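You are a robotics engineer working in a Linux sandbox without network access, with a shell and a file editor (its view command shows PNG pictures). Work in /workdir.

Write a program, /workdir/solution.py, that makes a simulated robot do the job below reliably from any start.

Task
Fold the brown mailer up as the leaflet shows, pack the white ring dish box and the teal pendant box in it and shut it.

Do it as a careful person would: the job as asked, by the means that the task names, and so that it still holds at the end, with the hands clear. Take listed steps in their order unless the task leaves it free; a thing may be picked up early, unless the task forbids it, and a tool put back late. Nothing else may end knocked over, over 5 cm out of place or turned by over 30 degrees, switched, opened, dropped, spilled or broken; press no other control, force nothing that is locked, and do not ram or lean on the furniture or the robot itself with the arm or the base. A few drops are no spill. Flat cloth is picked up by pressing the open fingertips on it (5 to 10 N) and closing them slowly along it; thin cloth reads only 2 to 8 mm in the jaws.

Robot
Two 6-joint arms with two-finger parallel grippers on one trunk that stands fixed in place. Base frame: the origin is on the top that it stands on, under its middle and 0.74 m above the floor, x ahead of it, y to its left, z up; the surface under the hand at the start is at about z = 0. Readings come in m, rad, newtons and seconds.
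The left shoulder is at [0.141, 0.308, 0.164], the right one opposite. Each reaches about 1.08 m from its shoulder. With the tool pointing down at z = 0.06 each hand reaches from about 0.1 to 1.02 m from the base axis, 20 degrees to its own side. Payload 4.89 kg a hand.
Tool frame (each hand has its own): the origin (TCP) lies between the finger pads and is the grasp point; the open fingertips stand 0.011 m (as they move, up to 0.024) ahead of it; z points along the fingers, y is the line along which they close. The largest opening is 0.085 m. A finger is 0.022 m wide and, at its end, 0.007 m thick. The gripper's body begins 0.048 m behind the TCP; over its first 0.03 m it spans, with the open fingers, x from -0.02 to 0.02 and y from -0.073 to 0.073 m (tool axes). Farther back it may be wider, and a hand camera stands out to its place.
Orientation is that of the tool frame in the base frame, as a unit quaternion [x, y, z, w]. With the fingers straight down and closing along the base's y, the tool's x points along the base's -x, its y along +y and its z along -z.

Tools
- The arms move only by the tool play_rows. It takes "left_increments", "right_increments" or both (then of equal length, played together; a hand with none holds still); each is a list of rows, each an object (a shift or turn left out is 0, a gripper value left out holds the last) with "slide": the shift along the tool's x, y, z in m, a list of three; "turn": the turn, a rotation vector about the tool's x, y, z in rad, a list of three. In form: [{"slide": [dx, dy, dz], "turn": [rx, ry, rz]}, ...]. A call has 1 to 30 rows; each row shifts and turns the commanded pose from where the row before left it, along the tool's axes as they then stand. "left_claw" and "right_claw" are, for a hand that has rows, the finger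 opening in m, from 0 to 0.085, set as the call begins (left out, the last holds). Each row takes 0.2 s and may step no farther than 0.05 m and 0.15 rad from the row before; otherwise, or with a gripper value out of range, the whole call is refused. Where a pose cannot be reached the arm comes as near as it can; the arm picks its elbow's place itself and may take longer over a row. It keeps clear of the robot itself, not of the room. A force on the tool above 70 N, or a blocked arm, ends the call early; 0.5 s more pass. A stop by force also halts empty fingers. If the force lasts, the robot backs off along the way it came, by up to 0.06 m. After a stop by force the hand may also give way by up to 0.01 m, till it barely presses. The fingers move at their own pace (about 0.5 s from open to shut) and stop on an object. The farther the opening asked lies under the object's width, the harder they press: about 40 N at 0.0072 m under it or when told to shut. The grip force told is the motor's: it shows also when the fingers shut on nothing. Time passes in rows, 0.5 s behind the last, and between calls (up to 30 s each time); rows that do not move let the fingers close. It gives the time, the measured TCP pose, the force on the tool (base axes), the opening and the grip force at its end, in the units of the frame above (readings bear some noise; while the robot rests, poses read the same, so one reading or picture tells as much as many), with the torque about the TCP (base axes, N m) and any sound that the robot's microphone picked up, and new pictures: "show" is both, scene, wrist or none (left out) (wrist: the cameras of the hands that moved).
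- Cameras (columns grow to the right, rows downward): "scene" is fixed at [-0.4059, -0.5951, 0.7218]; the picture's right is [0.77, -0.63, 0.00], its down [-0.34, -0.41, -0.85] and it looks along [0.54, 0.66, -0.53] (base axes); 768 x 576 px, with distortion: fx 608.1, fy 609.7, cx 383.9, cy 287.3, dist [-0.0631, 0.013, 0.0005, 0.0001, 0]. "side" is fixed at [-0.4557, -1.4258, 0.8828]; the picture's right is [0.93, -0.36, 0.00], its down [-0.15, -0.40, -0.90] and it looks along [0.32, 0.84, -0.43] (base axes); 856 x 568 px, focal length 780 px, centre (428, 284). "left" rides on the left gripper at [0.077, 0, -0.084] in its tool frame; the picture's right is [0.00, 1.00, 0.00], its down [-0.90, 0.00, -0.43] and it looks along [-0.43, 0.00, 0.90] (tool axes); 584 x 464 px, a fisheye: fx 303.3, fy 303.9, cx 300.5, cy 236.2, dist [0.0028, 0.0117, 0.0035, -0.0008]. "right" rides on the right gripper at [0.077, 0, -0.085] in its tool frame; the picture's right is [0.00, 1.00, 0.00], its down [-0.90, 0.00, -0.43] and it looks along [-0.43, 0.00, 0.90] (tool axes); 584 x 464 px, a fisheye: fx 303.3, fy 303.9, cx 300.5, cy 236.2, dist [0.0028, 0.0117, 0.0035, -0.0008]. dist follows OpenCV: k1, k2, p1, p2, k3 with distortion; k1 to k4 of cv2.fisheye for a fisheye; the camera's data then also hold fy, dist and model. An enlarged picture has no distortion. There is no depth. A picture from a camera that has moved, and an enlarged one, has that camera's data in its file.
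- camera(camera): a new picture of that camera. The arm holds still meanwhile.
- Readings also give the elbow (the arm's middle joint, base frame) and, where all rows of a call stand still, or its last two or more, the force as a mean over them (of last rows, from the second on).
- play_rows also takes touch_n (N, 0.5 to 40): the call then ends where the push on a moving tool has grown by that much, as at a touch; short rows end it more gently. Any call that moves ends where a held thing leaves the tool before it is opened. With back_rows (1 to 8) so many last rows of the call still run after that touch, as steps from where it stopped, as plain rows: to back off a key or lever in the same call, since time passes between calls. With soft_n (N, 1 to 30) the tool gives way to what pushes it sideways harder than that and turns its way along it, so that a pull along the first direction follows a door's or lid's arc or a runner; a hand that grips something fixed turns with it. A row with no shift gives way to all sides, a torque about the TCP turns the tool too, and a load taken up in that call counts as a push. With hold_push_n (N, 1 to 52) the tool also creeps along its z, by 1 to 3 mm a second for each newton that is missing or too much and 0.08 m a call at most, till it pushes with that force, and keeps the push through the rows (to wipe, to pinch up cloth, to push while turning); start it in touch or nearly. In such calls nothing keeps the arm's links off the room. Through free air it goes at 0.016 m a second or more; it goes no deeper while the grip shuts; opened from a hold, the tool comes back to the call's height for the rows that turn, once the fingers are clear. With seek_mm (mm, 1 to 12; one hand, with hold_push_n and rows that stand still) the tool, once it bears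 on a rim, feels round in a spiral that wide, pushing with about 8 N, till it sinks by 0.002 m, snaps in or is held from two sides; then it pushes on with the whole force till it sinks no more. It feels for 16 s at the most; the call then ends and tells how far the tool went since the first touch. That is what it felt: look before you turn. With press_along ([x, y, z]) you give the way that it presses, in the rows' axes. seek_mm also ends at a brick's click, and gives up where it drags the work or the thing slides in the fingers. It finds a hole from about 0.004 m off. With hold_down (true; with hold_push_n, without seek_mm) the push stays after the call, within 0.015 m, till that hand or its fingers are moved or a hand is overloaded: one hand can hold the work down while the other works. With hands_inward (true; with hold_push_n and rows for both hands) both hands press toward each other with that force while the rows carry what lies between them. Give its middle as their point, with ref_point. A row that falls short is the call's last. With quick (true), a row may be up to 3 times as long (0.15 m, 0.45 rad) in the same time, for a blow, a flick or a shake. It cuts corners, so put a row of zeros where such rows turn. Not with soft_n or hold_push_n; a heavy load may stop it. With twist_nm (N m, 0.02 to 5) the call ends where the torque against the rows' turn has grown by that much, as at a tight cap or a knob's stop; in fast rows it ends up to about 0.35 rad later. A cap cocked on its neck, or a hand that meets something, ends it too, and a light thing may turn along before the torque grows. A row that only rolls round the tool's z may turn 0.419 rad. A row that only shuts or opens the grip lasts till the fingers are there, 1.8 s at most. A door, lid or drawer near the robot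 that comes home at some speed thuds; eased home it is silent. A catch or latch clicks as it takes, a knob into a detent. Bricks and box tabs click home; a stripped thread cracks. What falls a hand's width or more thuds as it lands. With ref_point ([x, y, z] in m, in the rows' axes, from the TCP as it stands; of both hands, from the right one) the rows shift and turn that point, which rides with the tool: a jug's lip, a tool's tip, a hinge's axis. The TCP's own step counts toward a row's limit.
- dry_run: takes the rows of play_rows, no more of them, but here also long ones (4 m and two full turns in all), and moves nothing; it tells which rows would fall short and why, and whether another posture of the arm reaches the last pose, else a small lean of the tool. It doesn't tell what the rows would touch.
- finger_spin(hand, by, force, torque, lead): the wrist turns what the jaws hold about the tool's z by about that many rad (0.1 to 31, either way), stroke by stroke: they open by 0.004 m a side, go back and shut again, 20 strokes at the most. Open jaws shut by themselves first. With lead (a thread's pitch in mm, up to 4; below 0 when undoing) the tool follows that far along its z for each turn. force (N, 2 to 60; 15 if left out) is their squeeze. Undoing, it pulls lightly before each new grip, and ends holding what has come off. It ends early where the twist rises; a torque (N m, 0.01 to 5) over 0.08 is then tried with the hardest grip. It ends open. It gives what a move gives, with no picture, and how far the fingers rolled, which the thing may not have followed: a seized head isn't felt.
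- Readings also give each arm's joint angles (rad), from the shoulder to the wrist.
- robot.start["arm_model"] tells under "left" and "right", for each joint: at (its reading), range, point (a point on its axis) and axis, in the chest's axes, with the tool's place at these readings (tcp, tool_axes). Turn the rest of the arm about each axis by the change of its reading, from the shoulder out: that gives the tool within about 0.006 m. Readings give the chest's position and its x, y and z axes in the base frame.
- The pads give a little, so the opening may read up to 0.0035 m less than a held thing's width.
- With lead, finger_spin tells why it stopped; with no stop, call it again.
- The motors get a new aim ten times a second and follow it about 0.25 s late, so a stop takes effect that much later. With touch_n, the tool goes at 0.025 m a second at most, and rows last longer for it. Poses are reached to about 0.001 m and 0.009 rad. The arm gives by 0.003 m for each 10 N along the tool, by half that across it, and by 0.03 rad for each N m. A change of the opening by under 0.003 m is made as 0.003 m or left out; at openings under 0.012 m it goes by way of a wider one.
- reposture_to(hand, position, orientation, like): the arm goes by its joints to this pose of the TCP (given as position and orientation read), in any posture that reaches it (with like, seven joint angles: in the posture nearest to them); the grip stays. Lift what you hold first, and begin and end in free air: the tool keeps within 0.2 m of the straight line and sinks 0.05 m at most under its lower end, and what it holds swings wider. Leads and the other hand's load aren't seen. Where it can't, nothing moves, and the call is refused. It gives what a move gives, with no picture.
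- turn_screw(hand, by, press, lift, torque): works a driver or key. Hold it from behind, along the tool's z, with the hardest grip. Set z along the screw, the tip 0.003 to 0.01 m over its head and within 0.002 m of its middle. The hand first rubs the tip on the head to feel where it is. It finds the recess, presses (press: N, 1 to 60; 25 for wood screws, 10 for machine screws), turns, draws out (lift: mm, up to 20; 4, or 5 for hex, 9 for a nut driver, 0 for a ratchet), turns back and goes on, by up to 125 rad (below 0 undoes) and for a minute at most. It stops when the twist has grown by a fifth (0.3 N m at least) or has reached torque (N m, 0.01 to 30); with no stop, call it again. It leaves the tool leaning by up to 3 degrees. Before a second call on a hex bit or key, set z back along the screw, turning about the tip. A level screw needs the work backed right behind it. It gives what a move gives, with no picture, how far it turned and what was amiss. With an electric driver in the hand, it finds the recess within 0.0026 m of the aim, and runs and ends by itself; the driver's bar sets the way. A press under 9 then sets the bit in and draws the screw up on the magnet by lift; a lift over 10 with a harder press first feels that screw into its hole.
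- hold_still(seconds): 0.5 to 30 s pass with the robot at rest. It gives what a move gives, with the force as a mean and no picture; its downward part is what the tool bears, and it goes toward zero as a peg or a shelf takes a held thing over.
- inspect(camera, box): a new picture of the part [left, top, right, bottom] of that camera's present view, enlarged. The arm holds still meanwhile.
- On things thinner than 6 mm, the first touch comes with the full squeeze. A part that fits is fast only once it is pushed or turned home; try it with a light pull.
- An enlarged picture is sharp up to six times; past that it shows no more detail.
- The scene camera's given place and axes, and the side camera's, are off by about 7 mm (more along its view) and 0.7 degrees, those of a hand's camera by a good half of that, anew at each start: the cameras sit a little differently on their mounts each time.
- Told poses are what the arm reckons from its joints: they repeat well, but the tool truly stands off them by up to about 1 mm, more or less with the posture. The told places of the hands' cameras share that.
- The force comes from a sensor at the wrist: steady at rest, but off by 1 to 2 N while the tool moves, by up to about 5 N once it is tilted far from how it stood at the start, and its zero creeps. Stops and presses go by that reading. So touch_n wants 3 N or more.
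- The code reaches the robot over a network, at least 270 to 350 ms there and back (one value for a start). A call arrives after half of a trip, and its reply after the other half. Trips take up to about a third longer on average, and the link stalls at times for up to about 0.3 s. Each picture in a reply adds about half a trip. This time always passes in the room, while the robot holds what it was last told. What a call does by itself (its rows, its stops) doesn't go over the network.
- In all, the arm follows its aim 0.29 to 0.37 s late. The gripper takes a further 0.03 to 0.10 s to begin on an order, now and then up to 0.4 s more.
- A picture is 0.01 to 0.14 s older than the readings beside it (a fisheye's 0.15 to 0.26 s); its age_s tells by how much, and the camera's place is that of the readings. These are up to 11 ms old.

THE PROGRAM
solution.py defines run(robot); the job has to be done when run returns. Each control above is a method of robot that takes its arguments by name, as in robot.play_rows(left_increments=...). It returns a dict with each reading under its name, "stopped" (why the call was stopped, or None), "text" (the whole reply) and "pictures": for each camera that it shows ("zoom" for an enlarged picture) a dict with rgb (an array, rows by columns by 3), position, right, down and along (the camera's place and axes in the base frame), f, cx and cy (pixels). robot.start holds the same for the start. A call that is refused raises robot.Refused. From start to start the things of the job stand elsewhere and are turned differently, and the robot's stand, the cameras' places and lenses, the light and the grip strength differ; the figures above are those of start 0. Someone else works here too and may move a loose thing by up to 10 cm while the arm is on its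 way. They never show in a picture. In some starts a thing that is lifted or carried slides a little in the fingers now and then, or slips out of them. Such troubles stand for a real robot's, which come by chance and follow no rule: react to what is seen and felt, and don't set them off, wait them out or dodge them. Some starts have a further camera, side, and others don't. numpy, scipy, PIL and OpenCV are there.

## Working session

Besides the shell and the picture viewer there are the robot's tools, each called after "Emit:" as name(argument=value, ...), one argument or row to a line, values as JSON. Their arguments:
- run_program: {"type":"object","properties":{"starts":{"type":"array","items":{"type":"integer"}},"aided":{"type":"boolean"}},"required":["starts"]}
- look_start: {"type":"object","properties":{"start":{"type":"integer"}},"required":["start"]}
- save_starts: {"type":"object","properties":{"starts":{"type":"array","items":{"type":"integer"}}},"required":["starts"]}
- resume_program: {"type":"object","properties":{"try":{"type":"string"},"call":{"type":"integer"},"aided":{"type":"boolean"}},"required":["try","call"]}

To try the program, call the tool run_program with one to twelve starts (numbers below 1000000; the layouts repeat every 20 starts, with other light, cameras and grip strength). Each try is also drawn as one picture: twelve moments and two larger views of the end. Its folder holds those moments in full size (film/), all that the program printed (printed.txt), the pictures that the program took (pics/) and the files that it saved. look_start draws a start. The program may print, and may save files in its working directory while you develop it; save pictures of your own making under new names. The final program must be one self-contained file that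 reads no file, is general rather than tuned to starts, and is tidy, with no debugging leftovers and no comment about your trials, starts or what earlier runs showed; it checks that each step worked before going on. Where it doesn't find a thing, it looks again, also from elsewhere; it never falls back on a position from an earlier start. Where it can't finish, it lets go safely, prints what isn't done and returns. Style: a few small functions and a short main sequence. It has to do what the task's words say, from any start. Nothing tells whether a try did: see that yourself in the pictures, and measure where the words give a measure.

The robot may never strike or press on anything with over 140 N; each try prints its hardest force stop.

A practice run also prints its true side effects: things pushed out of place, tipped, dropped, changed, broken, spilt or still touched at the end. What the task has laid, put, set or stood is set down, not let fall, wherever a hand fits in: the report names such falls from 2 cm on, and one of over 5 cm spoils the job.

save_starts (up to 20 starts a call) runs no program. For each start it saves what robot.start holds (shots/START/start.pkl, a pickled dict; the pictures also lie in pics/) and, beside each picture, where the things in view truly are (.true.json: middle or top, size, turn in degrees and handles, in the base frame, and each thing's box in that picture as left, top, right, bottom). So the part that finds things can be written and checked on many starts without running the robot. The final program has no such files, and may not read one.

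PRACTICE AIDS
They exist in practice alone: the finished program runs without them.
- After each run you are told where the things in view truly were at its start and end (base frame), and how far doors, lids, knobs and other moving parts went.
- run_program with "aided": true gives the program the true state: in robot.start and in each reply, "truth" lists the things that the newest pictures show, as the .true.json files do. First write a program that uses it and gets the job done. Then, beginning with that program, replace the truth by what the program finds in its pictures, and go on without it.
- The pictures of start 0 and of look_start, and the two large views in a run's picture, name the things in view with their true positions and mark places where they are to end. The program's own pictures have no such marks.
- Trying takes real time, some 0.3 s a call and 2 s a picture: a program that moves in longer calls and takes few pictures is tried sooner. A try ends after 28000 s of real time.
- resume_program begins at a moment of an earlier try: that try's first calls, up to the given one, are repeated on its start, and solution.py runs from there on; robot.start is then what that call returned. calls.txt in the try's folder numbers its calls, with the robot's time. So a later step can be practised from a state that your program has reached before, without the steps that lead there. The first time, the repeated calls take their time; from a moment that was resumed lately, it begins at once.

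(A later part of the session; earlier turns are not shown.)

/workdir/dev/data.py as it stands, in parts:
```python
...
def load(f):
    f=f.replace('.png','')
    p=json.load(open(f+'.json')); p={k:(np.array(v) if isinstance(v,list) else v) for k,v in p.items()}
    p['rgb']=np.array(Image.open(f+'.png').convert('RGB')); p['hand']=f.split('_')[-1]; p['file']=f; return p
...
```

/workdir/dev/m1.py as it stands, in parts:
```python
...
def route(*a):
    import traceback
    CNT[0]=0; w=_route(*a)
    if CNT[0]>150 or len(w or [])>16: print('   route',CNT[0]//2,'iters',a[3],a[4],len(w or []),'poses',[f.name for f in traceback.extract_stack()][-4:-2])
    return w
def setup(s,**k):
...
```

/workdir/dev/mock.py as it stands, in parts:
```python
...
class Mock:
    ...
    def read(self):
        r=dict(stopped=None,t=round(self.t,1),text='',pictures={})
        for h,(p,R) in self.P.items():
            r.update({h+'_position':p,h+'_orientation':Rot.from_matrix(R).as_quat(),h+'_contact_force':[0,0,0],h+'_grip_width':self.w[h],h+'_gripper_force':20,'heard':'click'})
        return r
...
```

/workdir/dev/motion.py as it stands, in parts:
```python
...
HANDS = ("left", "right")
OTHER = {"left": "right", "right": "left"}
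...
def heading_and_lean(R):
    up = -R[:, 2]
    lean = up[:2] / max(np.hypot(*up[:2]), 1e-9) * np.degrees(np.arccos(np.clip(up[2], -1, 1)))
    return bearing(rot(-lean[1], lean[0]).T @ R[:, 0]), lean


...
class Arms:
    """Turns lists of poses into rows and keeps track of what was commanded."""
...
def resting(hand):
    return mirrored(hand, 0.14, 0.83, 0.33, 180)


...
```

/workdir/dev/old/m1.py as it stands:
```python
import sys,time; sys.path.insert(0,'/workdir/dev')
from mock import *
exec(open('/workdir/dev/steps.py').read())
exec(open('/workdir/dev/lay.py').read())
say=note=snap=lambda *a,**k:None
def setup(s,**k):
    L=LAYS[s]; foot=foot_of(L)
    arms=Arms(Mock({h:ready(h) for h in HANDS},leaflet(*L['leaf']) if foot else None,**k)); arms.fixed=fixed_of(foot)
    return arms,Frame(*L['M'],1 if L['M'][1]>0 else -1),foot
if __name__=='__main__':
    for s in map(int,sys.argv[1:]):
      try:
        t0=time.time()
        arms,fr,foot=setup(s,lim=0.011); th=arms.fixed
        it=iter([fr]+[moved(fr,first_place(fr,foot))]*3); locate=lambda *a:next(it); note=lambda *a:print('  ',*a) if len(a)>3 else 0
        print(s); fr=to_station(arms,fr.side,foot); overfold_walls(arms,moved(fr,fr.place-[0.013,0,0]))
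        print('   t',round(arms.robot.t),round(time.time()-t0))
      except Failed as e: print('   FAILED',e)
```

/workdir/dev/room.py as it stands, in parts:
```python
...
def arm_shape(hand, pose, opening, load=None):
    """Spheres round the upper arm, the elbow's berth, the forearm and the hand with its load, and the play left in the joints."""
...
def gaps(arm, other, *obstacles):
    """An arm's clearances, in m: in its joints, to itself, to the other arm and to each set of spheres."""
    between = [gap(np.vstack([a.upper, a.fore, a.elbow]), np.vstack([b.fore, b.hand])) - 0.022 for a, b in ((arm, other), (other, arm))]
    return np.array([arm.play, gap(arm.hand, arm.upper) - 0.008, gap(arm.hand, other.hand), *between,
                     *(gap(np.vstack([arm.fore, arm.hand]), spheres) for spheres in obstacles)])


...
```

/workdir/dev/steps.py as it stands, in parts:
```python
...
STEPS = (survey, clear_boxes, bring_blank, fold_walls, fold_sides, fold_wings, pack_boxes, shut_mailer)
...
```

```bash
cd /workdir && sed -n 290,350p dev/steps.py; cat dev/m1.py; cat dev/mock.py
```

```text
    if not scene.look([holder], {"base": 14, "back": 29, "lid": 3, "tuck": 46}):
        raise Failed("the blank did not come along to the station")
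    arms.move(holder, on_side_flap(scene.frame(), -15))
    arms.move(holder, on_side_flap(scene.frame(), 12), step=0.005)
    arms.move(worker, *[pinch(frame, a, (a - 50) / 5) for a in range(64, 114, 7)])
    arms.move(worker, *[pinch(frame, a, (a - 50) / 5) for a in range(104, 57, -9)])
    arms.move(worker, *[pinch(frame, 58)] * 2, shifted(pinch(frame, 58), z=0.06), claw=0.04)
    if check(arms, scene, scene.side, {"base": 1, "back": 47, "lid": 6, "tuck": 16})["back"] < 25:
        raise Failed("the back wall took no crease")
    return True


def bring_blank(arms, scene):
    """bring the blank between the hands"""
    attempt("the blank could not be dragged into place", drag_blank, arms, scene)
    attempt("the tuck flap could not be gripped", raise_lid, arms, scene)


# Folding

VIEWS = (((165, 60, 215), -90, (10, 0)), ((150, 35, 175), 90, (10, 15)))


def check(arms, scene, side, expected, views=VIEWS):
    """Looks at the mailer over one end, if need be from a second place, and gives its crease angles."""
    frame = scene.frame(side)
    for view in views:
        scene.expect(expected)
        arms.travel(frame.worker, frame.pose(*view), height=0.13, claw=0)
        if scene.look([frame.worker], expected):
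            return scene.angles
    raise Failed("the mailer does not look as it should")


def of(side, name):
    return name + ("+" if side > 0 else "-")


def shove(hinge, out, angle, length, reach):
    """Where a fingertip stands that pushes a flap over: behind its edge, past upright on its face."""
    if angle > 90:
        return swing(hinge, out, UP, angle, reach)
    u, v, z = swing(hinge, out, UP, angle, length)
    return np.array([u, v, np.clip(z - 15, 2, hinge[2] + reach)])


def fold_back_wall(arms, scene):
    """Pushes the back wall far past upright by the lid and holds it, so that it springs back to upright."""
    frame = scene.frame()

    def at(angle):
        reach = np.interp(angle, (110, 134, 146), (115, 95, 58))
        return frame.pose(shove((5, BASE_V, 1.5), (0, 1, 0), angle, WALL + LID + 3, reach), -90, (0, 8), (11, 0))

    farthest = max(spot(scene.angles, "tuck", 0, v)[1] for v in (TUCK_V, TUCK_V + TUCK))
    behind = frame.pose((5, farthest + 14, 130), -90, (0, 2), (11, 0))
    arms.travel(frame.worker, shifted(behind, z=0.1), behind, height=0.24, claw=0)
    arms.move(frame.worker, *map(at, (62, 75, 90, 100, 110, 122, 134, 140, 146)), step=0.02)
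    arms.wait(20)
    arms.move(frame.worker, *map(at, (134, 122, 110, 90, 68)))
    return check(arms, scene, frame.side, {"back": 85, "lid": 6, "tuck": 16})["back"] > 78
"""Whole job without physics, with a scene that is always as expected."""
import sys,time; sys.path.insert(0,'/workdir/dev')
from mock import *
for f in ('see','scene','steps'): exec(compile(open(f'/workdir/dev/{f}.py').read(),f,'exec'))
exec(open('/workdir/dev/old/lay.py').read().split('def layout')[0])
for k,v in {7:(-0.244,-0.068,100),10:(-0.208,-0.312,88),13:(-0.196,-0.164,96),8:(-0.2,-0.2,90),17:(-0.2,-0.2,90)}.items(): LAYS[k]['leaf']=v
EDGE={0:.576,1:.624,5:.68,7:-.434,10:-.385,12:.62,13:-.388,15:.628,19:.68}
_route,_grow=route,grow; CNT=[0]
def grow(*a): CNT[0]+=1; return _grow(*a)
def route(*a):
    import traceback
    CNT[0]=0; w=_route(*a)
    if CNT[0]>150 or len(w or [])>16: print('   route',CNT[0]//2,'iters',a[3],a[4],len(w or []),'poses',[f.name for f in traceback.extract_stack()][-4:-2])
    return w
def setup(s,**k):
    L=LAYS[s]; arms=Arms(Mock({h:resting(h) for h in HANDS},leaflet(*L['leaf']),**k)); sc=Scene(arms)
    sc.places={'card':np.array(L['M']),'white':np.array(L['white']),'teal':np.array(L['teal'])}; sc.side=1 if L['M'][1]>0 else -1
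    e=EDGE.get(s,L['leaf'][0]+np.sign(L['leaf'][0])*0.165); X,Y=GRID[...,0]*np.sign(e),GRID[...,1]*sc.side
    T=np.float32((X<abs(e))&(X>abs(e)-.75)&(Y>-.485)&(Y<.83)&~footprint(leaflet_slabs(L['leaf'])))
    g=globals(); g['likeliest']=lambda *a:(L['leaf'],1); g['plan_view']=lambda *a:T; g['match']=lambda *a:1; sc.holds=lambda *a:True
    sc.chart([]); sc.shoot=lambda *h:list(h); sc.measure=lambda *a:True; sc.look=lambda h,e=(),**k:sc.expect(e) or True
    def find(c,hs,*a):
        if arms.robot.drop: sc.places[c]=arms.robot.drop; arms.robot.drop=None; sc.places[c]=np.array(sc.places[c])
        return True
    sc.find=find; arms.robot.drop=None
    def width(h):
        import traceback; fs=traceback.extract_stack(limit=3); w=arms.robot.w[h]
        return h in arms.loads and BOXES[arms.loads[h]][1]/1000 or {'pinch_flap':.003,'seat_tabs':.009}.get(fs[-2].name,w)
    arms.width=width; arms.push=lambda *a:None
    def force(h):
        f=sys._getframe(1); return f.f_locals['out']*10 if f.f_code.co_name=='lift_edge' else np.zeros(3)
    arms.force=force
    play=arms.robot.play_rows
    def pr(**k):
        for h in HANDS:
            if 0.07<k.get(h+'_claw',0)<0.076 and .043<arms.robot.w[h]<.047:
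                p,R=arms.robot.P[h]; q=p+R[:,2]*tip_ahead(.053); arms.robot.drop=(q[0],q[1],heading_and_lean(R)[0]); print('   park',h,np.round(arms.robot.drop,3),np.round(heading_and_lean(R)[1]))
        return play(**k)
    arms.robot.play_rows=pr
    return arms,sc
if __name__=='__main__':
    n=len(STEPS)
    if sys.argv[1][0]=='-': n=-int(sys.argv.pop(1))
    for s in map(int,sys.argv[1:]):
        t0=time.time(); arms,sc=setup(s,lim=0.008); print(s)
        try:
            for st in STEPS[1:n]: st(arms,sc)
            let_go(arms,.26)
        except Failed as e:
            import traceback; print('   FAILED',e,[f"{f.name}:{f.lineno}" for f in traceback.extract_tb(e.__traceback__)][1:])
        print('   t',round(arms.robot.t),'calls',arms.robot.n,'cpu',round(time.time()-t0),flush=True)
"""Offline clearance model."""
import numpy as np, cv2, pickle
from scipy.spatial import cKDTree
from scipy.spatial.distance import cdist
from PIL import Image
exec(open('/workdir/dev/motion.py').read())
exec(open('/workdir/dev/card.py').read())
exec(open('/workdir/dev/room.py').read())
np.set_printoptions(precision=3, suppress=True, linewidth=200)
Z=np.array([0,0,1.])
def arm_points(hand,p,R):
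    s=1 if hand=='right' else -1
    b=np.r_[ARM_BASE[hand],0.164]
    W=p-0.242*R[:,2]; d=(W-b)[:2]; r=np.hypot(*d)
    az=bearing(d)-s*np.degrees(np.arcsin(min(1,0.134/r)))
    f=np.array([cos(az),sin(az),0]); n=s*np.array([-sin(az),cos(az),0])
    a=-s*np.cross(n,R[:,2]); a/=np.linalg.norm(a)
    V=W-0.1*a; U=V-0.127*n
    x,z=(U-b)@f,(U-b)[2]; D=np.hypot(x,z)
    e=np.arctan2(z,x)+np.arccos(np.clip((0.425**2+D*D-0.392**2)/(2*0.425*D),-1,1))
    E=b+0.425*(np.cos(e)*f+np.sin(e)*Z)
    q4=np.pi-np.arccos(np.clip((0.425**2+0.392**2-D*D)/(2*.425*.392),-1,1))
    q7=np.degrees(np.arctan2(R[:,1]@a,-R[:,0]@a))
    return dict(b=b,f=f,n=n,a=a,W=W,V=V,U=U,E=E,r=r,q7=q7,q4=q4,az=az,z=R[:,2])
def caps(hand,p,R):
    k=arm_points(hand,p,R); b,n,E,U,V,W,z,a=[k[x] for x in 'b n E U V W z a'.split()]
    return k,[('base',b-0.1*Z,b+0.02*Z,0.062),('shoulder',b+0.04*n,b+0.158*n,0.06),('upper',b+0.138*n,E+0.138*n,0.05),('elbow',E+0.027*n,E+0.147*n,0.058),
      ('fore',E+0.007*n,U,0.04),('w1',U-0.02*n,U+0.12*n,0.04),('w2',V-0.02*a,W,0.04),('w3',W-0.02*z,W+0.1*z,0.04)]
def spheres(cs):
    P=[];r=[];nm=[]
    for name,a,b,rad in cs:
        n=max(2,int(np.linalg.norm(np.array(a)-b)/0.015)); P.append(np.linspace(a,b,n)); r+=[rad]*n; nm+=[name]*n
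    return np.vstack(P),np.array(r),nm
def hull_pts(a,b,step=0.004):
    """lofted box between two rectangles (x0,x1,y0,y1,z)"""
    a,b=np.array(a,float)/1000,np.array(b,float)/1000; out=[]
    n=max(2,int(np.abs(a-b).max()/step)+1)
    for i,t in enumerate(np.linspace(0,1,n)):
        x0,x1,y0,y1,z=a+(b-a)*t
        xs=np.linspace(x0,x1,max(2,int(abs(x1-x0)/step)+1)); ys=np.linspace(y0,y1,max(2,int(abs(y1-y0)/step)+1))
        X,Y=np.meshgrid(xs,ys); m=np.ones(X.shape,bool)
        if 0<i<n-1: m[1:-1,1:-1]=False
        out.append(np.c_[X[m],Y[m],np.full(m.sum(),z)])
    return np.vstack(out)
_g={}
def gripper(w):
    w=round(w,3)
    if w in _g: return _g[w]
    t=tip_ahead(w)*1000; h=w*500
    th=np.arcsin(0.037/0.0575)-np.arcsin((w/2-0.0057)/0.0575)
    dy=30.6+31.5*np.cos(th)+3.75*np.sin(th); dz=54.9+31.5*np.sin(th)-3.75*np.cos(th)-138.6
    parts=[]
    for s in (1,-1):
        parts+=[('pad',hull_pts((-11,11,s*h,s*(h+7.5),t),(-11,11,s*h,s*(h+7.5),t-37.5),0.003)),
          ('follower',hull_pts((-7.5,7.5,s*(h+6),s*(h+12.5),t-6),(-13.5,13.5,s*(h+3),s*(h+31),t-50),0.003)),
          ('coupler',hull_pts((-13.5,13.5,s*(h+20),s*(h+31),t-50),(-13.5,13.5,s*(dy-6),s*(dy+6.5),dz))),
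          ('link',hull_pts((-19.5,19.5,s*(h+2),s*(h+13),t-55),(-19.5,19.5,s*7,s*19,-78))),
          ('driver',hull_pts((-13,13,s*(dy-6),s*(dy+6),dz),(-13,13,s*25,s*37,-90)))]
    parts+=[('body',hull_pts((-30,30,-37,37,-65),(-37.5,37.5,-37.5,37.5,-101),0.006)),
       ('cyl',np.array([[0.04*cos(a),0.04*sin(a),z] for a in range(0,360,10) for z in np.arange(-0.1,-0.3,-0.007)])),
       ('camera',hull_pts((65,98,-14,14,-84),(65,98,-14,14,-118),0.005)),('strut',hull_pts((70,80,-5,5,-105),(30,40,-5,5,-130),0.005)),
       ('back',hull_pts((-55,-30,-20,20,-84),(-55,-30,-20,20,-124),0.005))]
    _g[w]=np.vstack([p for _,p in parts]),np.array(sum([[n]*len(p) for n,p in parts],[]))
    return _g[w]
MPOLE=spheres([('pole',(0,0,0.1),(-0.17,0,0.9),0.02),('foot',(0,0,0.069),(0,0,0.07),0.052),('plate',(-0.1,0.02,0.09),(0.062,0.022,0.09),0.012),('plate',(-0.1,-0.02,0.09),(0.062,-0.022,0.09),0.012)])
def clear(poses,widths,leaf=None):
    out={};S={};G={}
    for h,(p,R) in poses.items():
        k,cs=caps(h,p,R); S[h]=spheres(cs); g,nm=gripper(widths[h]); G[h]=(p+g@R.T,np.zeros(len(g)),nm)
        out[h[0]+' reach']=(k['r']-0.19,''); out[h[0]+' q7']=((175-abs(k['q7']))/1000,''); out[h[0]+' elbow']=((2.785-k['q4'])*0.4,'')
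        d=dist(cat(G[h],spheres(cs[6:])),spheres(cs[:3])); out[h[0]+' self']=(d[0]-0.02,d[1])
        d=dist(cat(G[h],S[h]),MPOLE); out[h[0]+' pole']=(d[0]+0.005,d[1])
        if leaf is not None:
            P,r,nm=cat(G[h],S[h]); d=leaf.query(P,distance_upper_bound=0.1)[0]-r; i=d.argmin(); out[h[0]+' leaf']=(d[i],nm[i])
    if len(poses)==2:
        d,i=cKDTree(G['left'][0]).query(G['right'][0][::2],distance_upper_bound=0.04); j=d.argmin()
        out['arms']=min(dist(cat(G['left'],S['left']),S['right']),dist(S['left'],G['right']),(d[j],G['left'][2][min(i[j],len(G['left'][2])-1)]+'/'+G['right'][2][2*j]))
    return out
def cat(a,b): return np.vstack([a[0],b[0]]),np.r_[a[1],b[1]],list(a[2])+list(b[2])
def dist(a,b):
    D=cdist(a[0],b[0])-a[1][:,None]-b[1]; i,j=np.unravel_index(D.argmin(),D.shape); return D[i,j],a[2][i]+'/'+b[2][j]
def leaflet(cx,cy,yaw):
    a,t=np.meshgrid(np.linspace(-.21,.21,60),np.linspace(0,1,50))
    P=np.vstack([np.c_[a.ravel(),-0.0955+0.149*t.ravel(),0.266*t.ravel()],np.c_[a.ravel(),0.096-0.02*t.ravel(),0.266*t.ravel()]])
    return cKDTree(P@rot(z=yaw).T+[cx,cy,0])
def show(c,lim=0.04): return "  ".join(f"{k} {v[0]*1000:.0f} {v[1]}" for k,v in sorted(c.items(),key=lambda kv:kv[1][0]) if v[0]<lim)

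class Mock:
    """Plays rows without physics and prints the tightest clearances of each call."""
    class Refused(Exception): pass
    def __init__(self,poses,leaf=None,lim=0.02,verbose=True):
        self.P=dict(poses); self.w={h:OPEN for h in HANDS}; self.leaf=leaf; self.t=0; self.n=0; self.lim=lim; self.verbose=verbose; self.worst={}
        self.start=self.newest=self.read()
    def read(self):
        r=dict(stopped=None,t=round(self.t,1),text='',pictures={})
        for h,(p,R) in self.P.items():
            r.update({h+'_position':p,h+'_orientation':Rot.from_matrix(R).as_quat(),h+'_contact_force':[0,0,0],h+'_grip_width':self.w[h],h+'_gripper_force':20,'heard':'click'})
        return r
    def hold_still(self,seconds): self.t+=seconds+.4; return self.read()
    def camera(self,camera): return self.read()
    def play_rows(self,**k):
        import traceback
        rows={h:k[h+'_increments'] for h in HANDS if h+'_increments' in k}; worst={}
        for h in rows: self.w[h]=k.get(h+'_claw',self.w[h])
        n=len(next(iter(rows.values()))); self.t+=0.2*n+0.95; self.n+=1
        for i in range(n):
            for h in rows:
                p,R=self.P[h]; r=rows[h][i]; self.P[h]=(p+R@r['slide'],R@Rot.from_rotvec(r['turn']).as_matrix())
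            for key,v in clear(self.P,self.w,self.leaf).items():
                if key not in worst or v[0]<worst[key][0]: worst[key]=(v[0],f"{v[1]}@{i+1}/{n}")
        where=[f"{f.name}:{f.lineno}" for f in traceback.extract_stack() if f.name not in('<module>','go','move','play_rows','pr')]
        for key,v in worst.items():
            if key not in self.worst or v[0]<self.worst[key][0]: self.worst[key]=(v[0],v[1]+' '+where[-1])
        if self.verbose and show(worst,self.lim): print(f"  t={self.t:.0f}",'>'.join(where[-2:]),'|',show(worst,self.lim))
        return self.read()

_pp={}
for n,(par,out,cr,ol) in PANELS.items():
    ol=np.array(ol,'f'); g=np.array([(u,v) for u in np.arange(ol[:,0].min(),ol[:,0].max(),3.) for v in np.arange(ol[:,1].min(),ol[:,1].max(),3.) if cv2.pointPolygonTest(ol,(float(u),float(v)),False)>0])
    e=np.vstack([np.linspace(a,b,max(2,int(np.linalg.norm(a-b)/2))) for a,b in zip(ol,np.roll(ol,1,0))])
    g=np.vstack([g,e]); _pp[n]=np.c_[g,np.full(len(g),1.5)]
def card_pts(fr,ang):
    return {n:fr.point(_pp[n]@R.T+t) for n,(R,t) in fold(ang).items() if n in _pp}
def card_clear(fr,ang,hand,pose,w,lim=8,skip=()):
    g,nm=gripper(w); P=pose[0]+g@pose[1].T; T=cKDTree(P); S=spheres(caps(hand,*pose)[1]); out={}
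    for n,Q in card_pts(fr,ang).items():
        if n in skip: continue
        d,i=T.query(Q,distance_upper_bound=0.04); j=d.argmin(); best=(d[j]*1000-1.5,nm[min(i[j],len(nm)-1)],Q[j])
        D=cdist(Q[::7],S[0])-S[1]; a,b=np.unravel_index(D.argmin(),D.shape)
        if D[a,b]*1000-1.5<best[0] and Q[7*a][2]>0.004: best=(D[a,b]*1000-1.5,S[2][b],Q[7*a])
        if best[0]<lim: out[n]=(round(best[0],1),str(best[1]),np.round((best[2]-fr.origin)@fr.axes*1000).astype(int).tolist())
    return out
def draw(fr,ang,hands,f='/workdir/tmp/a.png',views=((0,0),(90,0),(0,90),(35,30)),sc=1.1,size=(620,520),ret=False):
    ims=[]
    P=[];C=[]
    for k,(n,Q) in enumerate(card_pts(fr,ang).items()): P.append(Q); C.append(np.tile([170+40*(k%3),130+25*(k%4),70+30*(k%2)],(len(Q),1)))
    for h,(pose,w) in hands.items():
        g=pose[0]+gripper(w)[0]@pose[1].T; P.append(g); C.append(np.tile([90,160,255] if h=='left' else [90,255,120],(len(g),1)))
    P=(np.vstack(P)-fr.origin)@fr.axes*1000; C=np.vstack(C)
    for az,el in views:
        r=np.array([cos(az),sin(az),0]); fw=np.array([-sin(az)*cos(el),cos(az)*cos(el),-sin(el)]); up=np.cross(r,fw)
        d=P@fw; o=np.argsort(-d); im=np.zeros((size[1],size[0],3),'uint8')
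        x=(size[0]/2+sc*P@r).astype(int); y=(size[1]*(0.92-0.42*sin(el))-sc*P@up).astype(int); sh=np.clip(0.8-d/500,0.35,1.1)
        for i in o: cv2.circle(im,(int(x[i]),int(y[i])),2,np.clip(C[i]*sh[i],0,255).tolist(),-1)
        ims.append(im)
    if ret: return ims
    Image.fromarray(np.vstack([np.hstack(ims[i:i+2]) for i in range(0,len(ims),2)])).save(f)
```

```bash
cd /workdir && cat dev/scene.py; cat mk; cat dev/ed.py
```

```text
SURVEYS = (((0.3, 0.72, 0.36, 110), (0.38, 0.62, 0.36, 180), (0.3, 0.15, 0.36, 180), (0.17, 0.12, 0.36, 60), (0.4, 0.3, 0.36, 60)),
           ((0.1, 0.8, 0.33, 150), (0.42, 0.5, 0.33, 90), (0.35, 0.0, 0.33, 120), (0.05, 0.13, 0.33, 30)))


def spheres(points, radius):
    return np.c_[points, np.full(len(points), radius)]


def raised(place, angles):
    """Points on the rims of the mailer's panels that stand off the table."""
    rim = np.vstack(mailer_slabs(place, angles))[::2, 0]
    return spheres(rim[rim[:, 2] > 0.012], 0.0)


class Scene:
    """Where the things lie, each known by its colour, and how far the mailer's creases are folded."""

    def __init__(self, arms):
        self.arms, self.sight = arms, Sight()
        self.places, self.angles = {}, {}
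        self.leaflet = self.table = self.side = self.holder = None

    def frame(self, side=None):
        return Frame(*self.places["card"], side or self.side)

    def slabs(self, colour, place):
        return mailer_slabs(place, self.angles) if colour == "card" else box_slabs(colour, place)

    def shoot(self, *hands):
        return [self.sight.picture(h, self.arms.robot.camera(camera=h)["pictures"][h]) for h in hands]

    def find(self, colour, pictures):
        """Looks for a thing anywhere in the pictures."""
        slabs_at = partial(self.slabs, colour)
        guess, share = likeliest(pictures, slabs_at, colour, 0.019 if colour in BOXES else 0.0)
        if share < 0.2:
            return False
        place, score = self.sight.fit(pictures, slabs_at, colour, guess, (0.02, 0.02, 8), (16, 10, 6, 4, 3), learn=not self.places)
        if score < 0.6:
            return False
        self.places[colour] = place
        return True

    def search(self, colours, hands):
        """Takes pictures from all round till they show these things, and gives the pictures."""
        arms, pictures = self.arms, []
        for spots in SURVEYS:
            for hand in hands:
                for pose in (mirrored(hand, *spot) for spot in spots):
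                    if arms.room(**{hand: (pose, OPEN), OTHER[hand]: (arms.aim[OTHER[hand]], OPEN)}) > 0.005:
                        arms.travel(hand, pose, height=0.33, claw=OPEN)
                        pictures += self.shoot(hand)
                arms.rest(hand)
            if all(self.find(colour, pictures) for colour in colours):
                return pictures
        raise Failed("the mailer or a box is nowhere to be seen")

    def chart(self, pictures):
        """Notes the bare part of the table, the leaflet's sloping face and the wall behind it."""
        (x, y, yaw), _ = likeliest(pictures, leaflet_slabs, "white")
        self.leaflet = max((Frame(x, y, yaw + turn) for turn in (0, 180)), key=lambda f: f.axes[:, 1] @ (f.origin - self.frame().origin))
        bare = ~grown(plan_view(pictures, lambda p: p.table) < 0.4, 1)
        self.table = grown(bare, 2) | grown(footprint(sum((self.slabs(*known) for known in self.places.items()), [])), 8)
        back = np.sign(self.leaflet.axes[0, 1])
        wall = [back * (100 + np.percentile(back * GRID[bare][:, 0], 99.5)), 0, 0.3, 100]
        face = [(u, v, 258 * t) for u in range(-200, 201, 20) for t in np.linspace(0, 1, 16) for v in (149 * t - 84, 85 - 20 * t)]
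        self.arms.obstacles["fixed"] = np.vstack([POLE, spheres(self.leaflet.point(face), 0.012), wall])

    def spare(self, points):
        """How far ahead of these points the foot of the leaflet lies."""
        foot, inward = self.leaflet.point((0, -95, 0)), self.leaflet.axes[:, 1]
        return min((foot - points) @ inward / inward[0]) if inward[0] > 0 else 1.0

    def expect(self, angles, place=None):
        """Takes the mailer to be in this state."""
        self.angles.update(angles)
        if place is not None:
            self.places["card"] = np.array(place, float)
        self.arms.obstacles["mailer"] = raised(self.places["card"], self.angles)

    def look(self, hands, expected=()):
        """Measures the mailer's place and its creases anew. Tells whether it is about as it was taken to be."""
        self.expect(expected)
        return self.measure(self.shoot(*hands), expected)

    def holds(self, hand, colour, floor):
        """Tells whether a box is seen to lie in the mailer."""
        (picture,) = self.shoot(hand)
        inside = picture.cover([self.frame().point(slab(oblong(150, -48, 48), floor + BOXES[colour][2]))])
        return picture.shows[colour][inside].sum() > 0.25 * picture.cover(box_slabs(colour, self.places["card"], floor)).sum()

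    def measure(self, pictures, loose):
        place, angles = self.places["card"], dict(self.angles)
        flaps = [name for name in loose if "ear" in name or "wing" in name]

        def slabs_at(x):
            return mailer_slabs(x[:3], dict(zip(angles, x[3:])))

        for name in loose:
            angles[name] = rough_angle(pictures, place, angles, name)
        spread = np.r_[0.01, 0.01, 3, [8 if name in loose else 1.5 for name in angles]]
        x, score = self.sight.fit(pictures, slabs_at, "card", np.r_[place, list(angles.values())], spread, (24, 16, 10, 6, 4, 3), "back" not in angles)
        if score < 0.72:
            return False
        self.expect(dict(zip(angles, x[3:])), x[:3])
        self.expect({name: flap_angle(pictures, x[:3], self.angles, name) for name in flaps})
        return True
#!/usr/bin/env python3
"""mk [-r try stage] [-o] [-u stage] [-f] [extra files] -> solution.py   (-o truth overrides looks, -f final: no harness)"""
import sys, pickle, os, py_compile, base64
os.chdir('/workdir')
a = sys.argv[1:]
def opt(k, n):
    if k not in a: return None
    i = a.index(k); v = a[i + 1:i + 1 + n]; del a[i:i + 1 + n]; return v or True
r, o, u, f = opt('-r', 2), opt('-o', 0), opt('-u', 1), opt('-f', 0)
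src = "".join(open(f'dev/{n}.py').read() for n in ['motion', 'card', 'room', 'see', 'scene', 'steps'] + a)
if not f:
    res = None
    if r:
        raw = open(f'runs/{r[0]}/stage_{r[1]}.pkl', 'rb').read()
        res = dict(stage=r[1], n=pickle.loads(raw)['n'], state=base64.b64encode(raw).decode()); print('resume at call', res['n'])
    src += f"\nRESUME, OVERRIDE, UNTIL = {res!r}, {bool(o)}, {u and u[0]!r}\n" + open('dev/dbg.py').read()
open('solution.py', 'w').write(src)
py_compile.compile('solution.py', doraise=True)
def sub(f,*pairs):
    s=open(f'/workdir/dev/{f}.py').read()
    for a,b in zip(pairs[::2],pairs[1::2]):
        assert s.count(a)==1,(f,s.count(a),a)
        s=s.replace(a,b)
    open(f'/workdir/dev/{f}.py','w').write(s)
def fun(f,name,text):
    """replace a whole def"""
    import ast
    s=open(f'/workdir/dev/{f}.py').read(); L=s.split('\n')
    (n,)=[n for n in ast.walk(ast.parse(s)) if isinstance(n,(ast.FunctionDef,ast.ClassDef)) and n.name==name]
    L[n.lineno-1:n.end_lineno+(0 if text else 1 if n.col_offset else 2)]=text.strip('\n').split('\n') if text else []
    open(f'/workdir/dev/{f}.py','w').write('\n'.join(L))
```

```bash
cd /workdir/dev && cat > m3.py <<'EOF'
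import sys; sys.argv=['x']+sys.argv[1:]
src=open('/workdir/dev/m1.py').read().split("if __name__")[0]; exec(src)
CASES=[]
_travel=Arms.travel
def travel(self,hand,goal,*then,**k):
    import traceback
    names=[f.name for f in traceback.extract_stack()]
    if 'rest' in names and ('raise_lid' in names or 'drag_blank' in names):
        CASES.append(dict(s=S,where=names[-3],hand=hand,aim=dict(self.aim),w={h:self.robot.w[h] for h in HANDS},obs=dict(self.obstacles)))
        self.robot.P[hand]=self.aim[hand]=goal; self.last=self.robot.read(); return
    return _travel(self,hand,goal,*then,**k)
Arms.travel=travel
for S in map(int,sys.argv[2:]):
    arms,sc=setup(S,lim=-1)
    try:
        for st in STEPS[1:3]: st(arms,sc)
    except Failed as e: print(S,'FAILED',e)
pickle.dump(CASES,open(f'/workdir/tmp/cases{sys.argv[1]}.pkl','wb'))
EOF
export OMP_NUM_THREADS=1; (python m3.py a 0 1 2 3 4 5 6 7 8 9 & python m3.py b 10 11 12 13 14 15 16 17 18 19; wait) 2>&1 | tail -30
```

```text
   park left [-0.188  0.284 90.   ] [-0. -0.]
   park left [ -0.032  -0.16  180.   ] [  0. -11.]
   park right [  0.376  -0.328 -90.   ] [-0. -0.]
   park right [  0.484  -0.16  -90.   ] [-0. -0.]
   park right [  0.376  -0.328 -90.   ] [-0. -0.]
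   park left [-0.032  0.152 90.   ] [-0. -0.]
   park left [-0.14   0.224 90.   ] [ -0. -15.]
   park right [  0.376  -0.328 -90.   ] [-0. 15.]
   park right [  0.484  -0.16  -90.   ] [-0. -0.]
   park right [  0.484  -0.16  -90.   ] [-0. -0.]
   park right [  0.376  -0.328 -90.   ] [-0. -0.]
   park right [  0.436  -0.244 -90.   ] [-0. -0.]
   park right [  0.34   -0.364 -90.   ] [-0. 15.]
   park right [  0.376  -0.328 -90.   ] [0. 0.]
   park right [ -0.044  -0.16  -90.   ] [-0. 15.]
   park right [  0.472  -0.22  -90.   ] [  0. -15.]
   park right [ -0.032  -0.16  -90.   ] [-0. 15.]
   park right [  0.484  -0.16  -90.   ] [-0.  0.]
   park right [ -0.032  -0.16  -90.   ] [ 0. -0.]
   park right [  0.364  -0.352 -90.   ] [-0. 30.]
   park right [  0.376  -0.328 -90.   ] [-0. -0.]
   park right [  0.472  -0.232 -90.   ] [-0. 30.]
   park right [  0.484  -0.16  -90.   ] [-0. -0.]
   park right [ -0.044  -0.16  -90.   ] [-0. -0.]
   park left [-0.032  0.152 90.   ] [-11.  -0.]
   park left [-0.14   0.224 90.   ] [  0. -15.]
   park left [-0.008  0.152 90.   ] [-0. -0.]
   park left [-0.128  0.152 90.   ] [-0.  0.]
   park right [  0.484  -0.16  -90.   ] [-0. -0.]
   park right [  0.376  -0.328 -90.   ] [-0. -0.]
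```

```bash
cd /workdir/dev && cat > m4.py <<'EOF'
import sys,time; sys.path.insert(0,'.')
from mock import *
C=pickle.load(open('../tmp/casesa.pkl','rb'))+pickle.load(open('../tmp/casesb.pkl','rb'))
for c in C:
    h=c['hand']; o=OTHER[h]
    if np.linalg.norm(c['aim'][o][0]-resting(o)[0])<0.01: continue
    other=arm_shape(o,c['aim'][o],c['w'][o])
    ga=lambda pose: gaps(arm_shape(h,pose,c['w'][h]),other,*c['obs'].values())
    t0=time.time()
    for m in (0.02,0.01,0.003,-0.003):
        way=route(h,c['aim'][h],resting(h),(0.11,0.5),m,ga)
        if way: break
    print(c['s'],c['where'],h,c['aim'][h][0],'other',c['aim'][o][0],np.round(heading_and_lean(c['aim'][o][1])[0]),'|',np.round(1000*ga(c['aim'][h])),'|',m if way else 'FAIL',len(way or []),round(time.time()-t0,1),flush=True)
EOF
OMP_NUM_THREADS=1 python m4.py
```

```text
0 drag_blank right [0.06  0.169 0.016] other [-0.042  0.154  0.052] 98.0 | [ 87. 365.  41.  42.  40.  85. 125.] | 0.02 14 0.2
0 raise_lid left [0.004 0.13  0.098] other [0.182 0.113 0.189] -120.0 | [ 78. 107.  82.  64.  90.  59.  76.] | FAIL 0 6.4
1 drag_blank left [0.177 0.067 0.017] other [0.26  0.017 0.052] -126.0 | [106. 204.  24.  86.  84.  30. 120.] | 0.02 12 0.5
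1 drag_blank right [0.092 0.09  0.017] other [0.003 0.132 0.052] 60.0 | [158. 347.  24.  76.  72.  23.  94.] | 0.02 14 0.2
1 raise_lid left [0.093 0.126 0.098] other [0.254 0.08  0.189] -120.0 | [ 73. 123.  68.  77.  82.  85.  76.] | 0.02 14 0.7
2 drag_blank right [0.15  0.188 0.016] other [0.052 0.156 0.052] 108.0 | [ 56. 375.  41.  67.  67. 102. 125.] | 0.02 14 0.2
2 raise_lid left [0.095 0.13  0.098] other [0.273 0.113 0.189] -120.0 | [ 70. 120.  82.  88.  80.  89.  76.] | 0.02 15 1.2
3 drag_blank right [0.185 0.209 0.016] other [0.094 0.161 0.052] 118.0 | [ 37. 379.  41.  56.  56.  94. 125.] | 0.02 14 0.2
3 raise_lid left [0.095 0.13  0.098] other [0.273 0.113 0.189] -120.0 | [ 70. 120.  82.  88.  80.  89.  76.] | 0.02 15 1.2
4 drag_blank left [0.154 0.136 0.017] other [0.251 0.131 0.052] -98.0 | [ 92. 175.  24.  30.  44.  46. 120.] | 0.02 16 1.0
4 drag_blank right [0.1   0.09  0.017] other [0.011 0.132 0.052] 60.0 | [156. 348.  24.  81.  77.  29.  94.] | 0.02 13 0.2
4 raise_lid left [0.101 0.126 0.098] other [0.262 0.08  0.189] -120.0 | [ 73. 124.  68.  77.  81.  88.  76.] | 0.02 13 0.6
5 drag_blank left [0.208 0.118 0.016] other [0.301 0.082 0.052] -111.0 | [  2. 110.  19. 101. 100.  98. 122.] | 0.02 13 0.4
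5 drag_blank right [0.1   0.09  0.017] other [0.011 0.132 0.052] 60.0 | [156. 348.  24.  81.  77.  29.  94.] | 0.02 13 0.1
5 raise_lid left [0.101 0.126 0.098] other [0.262 0.08  0.189] -120.0 | [ 73. 124.  68.  77.  81.  88.  76.] | 0.02 13 0.7
6 drag_blank right [0.084 0.114 0.016] other [-0.017  0.134  0.052] 79.0 | [114. 329.  41. 108. 105.  35. 125.] | 0.02 14 0.2
6 raise_lid left [0.088 0.13  0.098] other [0.249 0.083 0.189] -120.0 | [ 70. 118.  68.  77.  83.  86.  76.] | 0.02 13 0.5
7 drag_blank right [ 0.098 -0.132  0.016] other [ 0.197 -0.132  0.052] 90.0 | [ 22. 144.  19.  60.  78.  39. 128.] | 0.003 15 3.5
7 raise_lid right [ 0.2   -0.119  0.098] other [0.274 0.043 0.189] 180.0 | [ 56. 162.  82.  88. 100. 135.  76.] | 0.02 12 0.0
8 drag_blank left [ 0.195 -0.135  0.017] other [ 0.292 -0.141  0.052] -89.0 | [209. 246.  24.  77.  75.  43. 124.] | 0.02 14 0.1
8 raise_lid right [ 0.2   -0.119  0.098] other [0.274 0.043 0.189] 180.0 | [ 56. 162.  82.  88. 100. 135.  76.] | 0.02 12 0.0
9 drag_blank left [0.175 0.099 0.017] other [0.272 0.083 0.052] -104.0 | [119. 207.  24.  49.  58.  39. 120.] | 0.02 13 0.4
9 drag_blank right [0.1   0.09  0.017] other [0.011 0.132 0.052] 60.0 | [156. 348.  24.  81.  77.  29.  94.] | 0.02 13 0.0
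9 raise_lid left [0.101 0.126 0.098] other [0.279 0.109 0.189] -120.0 | [ 73. 124.  82.  88.  79.  88.  76.] | 0.02 13 0.3
10 drag_blank left [ 0.198 -0.167  0.017] other [ 0.282 -0.118  0.052] -55.0 | [130. 304.  24.  25.  39.  36. 124.] | 0.01 15 2.0
10 raise_lid right [ 0.2   -0.119  0.098] other [0.274 0.043 0.189] 180.0 | [ 56. 162.  82.  88. 100. 135.  76.] | 0.02 12 0.0
11 drag_blank right [0.122 0.162 0.016] other [0.02  0.146 0.052] 99.0 | [ 73. 369.  41.  74.  72. 112. 125.] | 0.02 14 0.1
11 raise_lid left [0.095 0.13  0.098] other [0.273 0.113 0.189] -120.0 | [ 70. 120.  82.  88.  80.  89.  76.] | 0.02 15 0.7
12 drag_blank right [0.112 0.201 0.017] other [0.025 0.156 0.052] 122.0 | [ 38. 350.  24.  57.  55. 115. 124.] | 0.02 14 0.1
12 raise_lid left [0.065 0.13  0.098] other [0.243 0.113 0.189] -120.0 | [ 70. 112.  82.  88.  84.  75.  76.] | 0.02 14 0.7
13 drag_blank left [ 0.159 -0.175  0.017] other [ 0.242 -0.226  0.052] -117.0 | [235. 252.  24.  99.  38.  48. 120.] | 0.02 13 0.1
13 raise_lid right [ 0.2   -0.119  0.098] other [0.274 0.043 0.189] 180.0 | [ 56. 162.  82.  88. 100. 135.  76.] | 0.02 12 0.0
14 drag_blank left [0.159 0.131 0.016] other [0.258 0.122 0.052] -95.0 | [  7. 125.  19.  88.  86.  70. 122.] | 0.02 15 0.4
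14 drag_blank right [0.096 0.09  0.017] other [0.008 0.132 0.052] 60.0 | [157. 348.  24.  79.  75.  27.  94.] | 0.02 14 0.1
14 raise_lid left [0.098 0.126 0.098] other [0.258 0.08  0.189] -120.0 | [ 73. 124.  68.  77.  82.  87.  76.] | 0.02 14 0.3
15 drag_blank left [ 0.156 -0.199  0.017] other [ 0.069 -0.156  0.052] -121.0 | [ 32. 353.  24.  62.  74.  91. 119.] | 0.02 14 0.1
15 raise_lid right [ 0.063 -0.13   0.098] other [ 0.241 -0.113  0.189] 120.0 | [ 70. 111.  82.  88.  84.  74.  76.] | 0.02 15 0.8
16 drag_blank left [0.222 0.263 0.017] other [0.314 0.296 0.052] -75.0 | [ 12.  99.  24.  37.  34. 165. 122.] | FAIL 0 2.5
16 drag_blank right [0.1   0.09  0.017] other [0.011 0.132 0.052] 60.0 | [156. 348.  24.  81.  77.  29.  94.] | 0.02 13 0.0
16 raise_lid left [0.101 0.126 0.098] other [0.279 0.109 0.189] -120.0 | [ 73. 124.  82.  88.  79.  88.  76.] | 0.02 13 0.3
17 drag_blank left [ 0.198 -0.156  0.017] other [ 0.295 -0.169  0.052] -93.0 | [217. 254.  24.  76.  74.  48. 124.] | 0.02 15 0.1
17 raise_lid right [ 0.2   -0.119  0.098] other [0.274 0.043 0.189] 180.0 | [ 56. 162.  82.  88. 100. 135.  76.] | 0.02 12 0.0
18 drag_blank right [0.163 0.179 0.017] other [0.254 0.215 0.052] 107.0 | [239. 256.  24.  87.  45.  38. 120.] | 0.02 13 0.1
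18 drag_blank right [0.1   0.09  0.017] other [0.011 0.132 0.052] 60.0 | [156. 348.  24.  81.  77.  29.  94.] | 0.02 13 0.0
18 raise_lid left [0.101 0.126 0.098] other [0.279 0.109 0.189] -120.0 | [ 73. 124.  82.  88.  79.  88.  76.] | 0.02 13 0.3
19 drag_blank left [0.228 0.18  0.017] other [0.324 0.159 0.052] -107.0 | [ 34. 131.  24.  65.  63. 123. 122.] | 0.02 11 0.3
19 drag_blank right [0.1   0.09  0.017] other [0.011 0.132 0.052] 60.0 | [156. 348.  24.  81.  77.  29.  94.] | 0.02 13 0.0
19 raise_lid left [0.101 0.126 0.098] other [0.279 0.109 0.189] -120.0 | [ 73. 124.  82.  88.  79.  88.  76.] | 0.02 13 0.3
```

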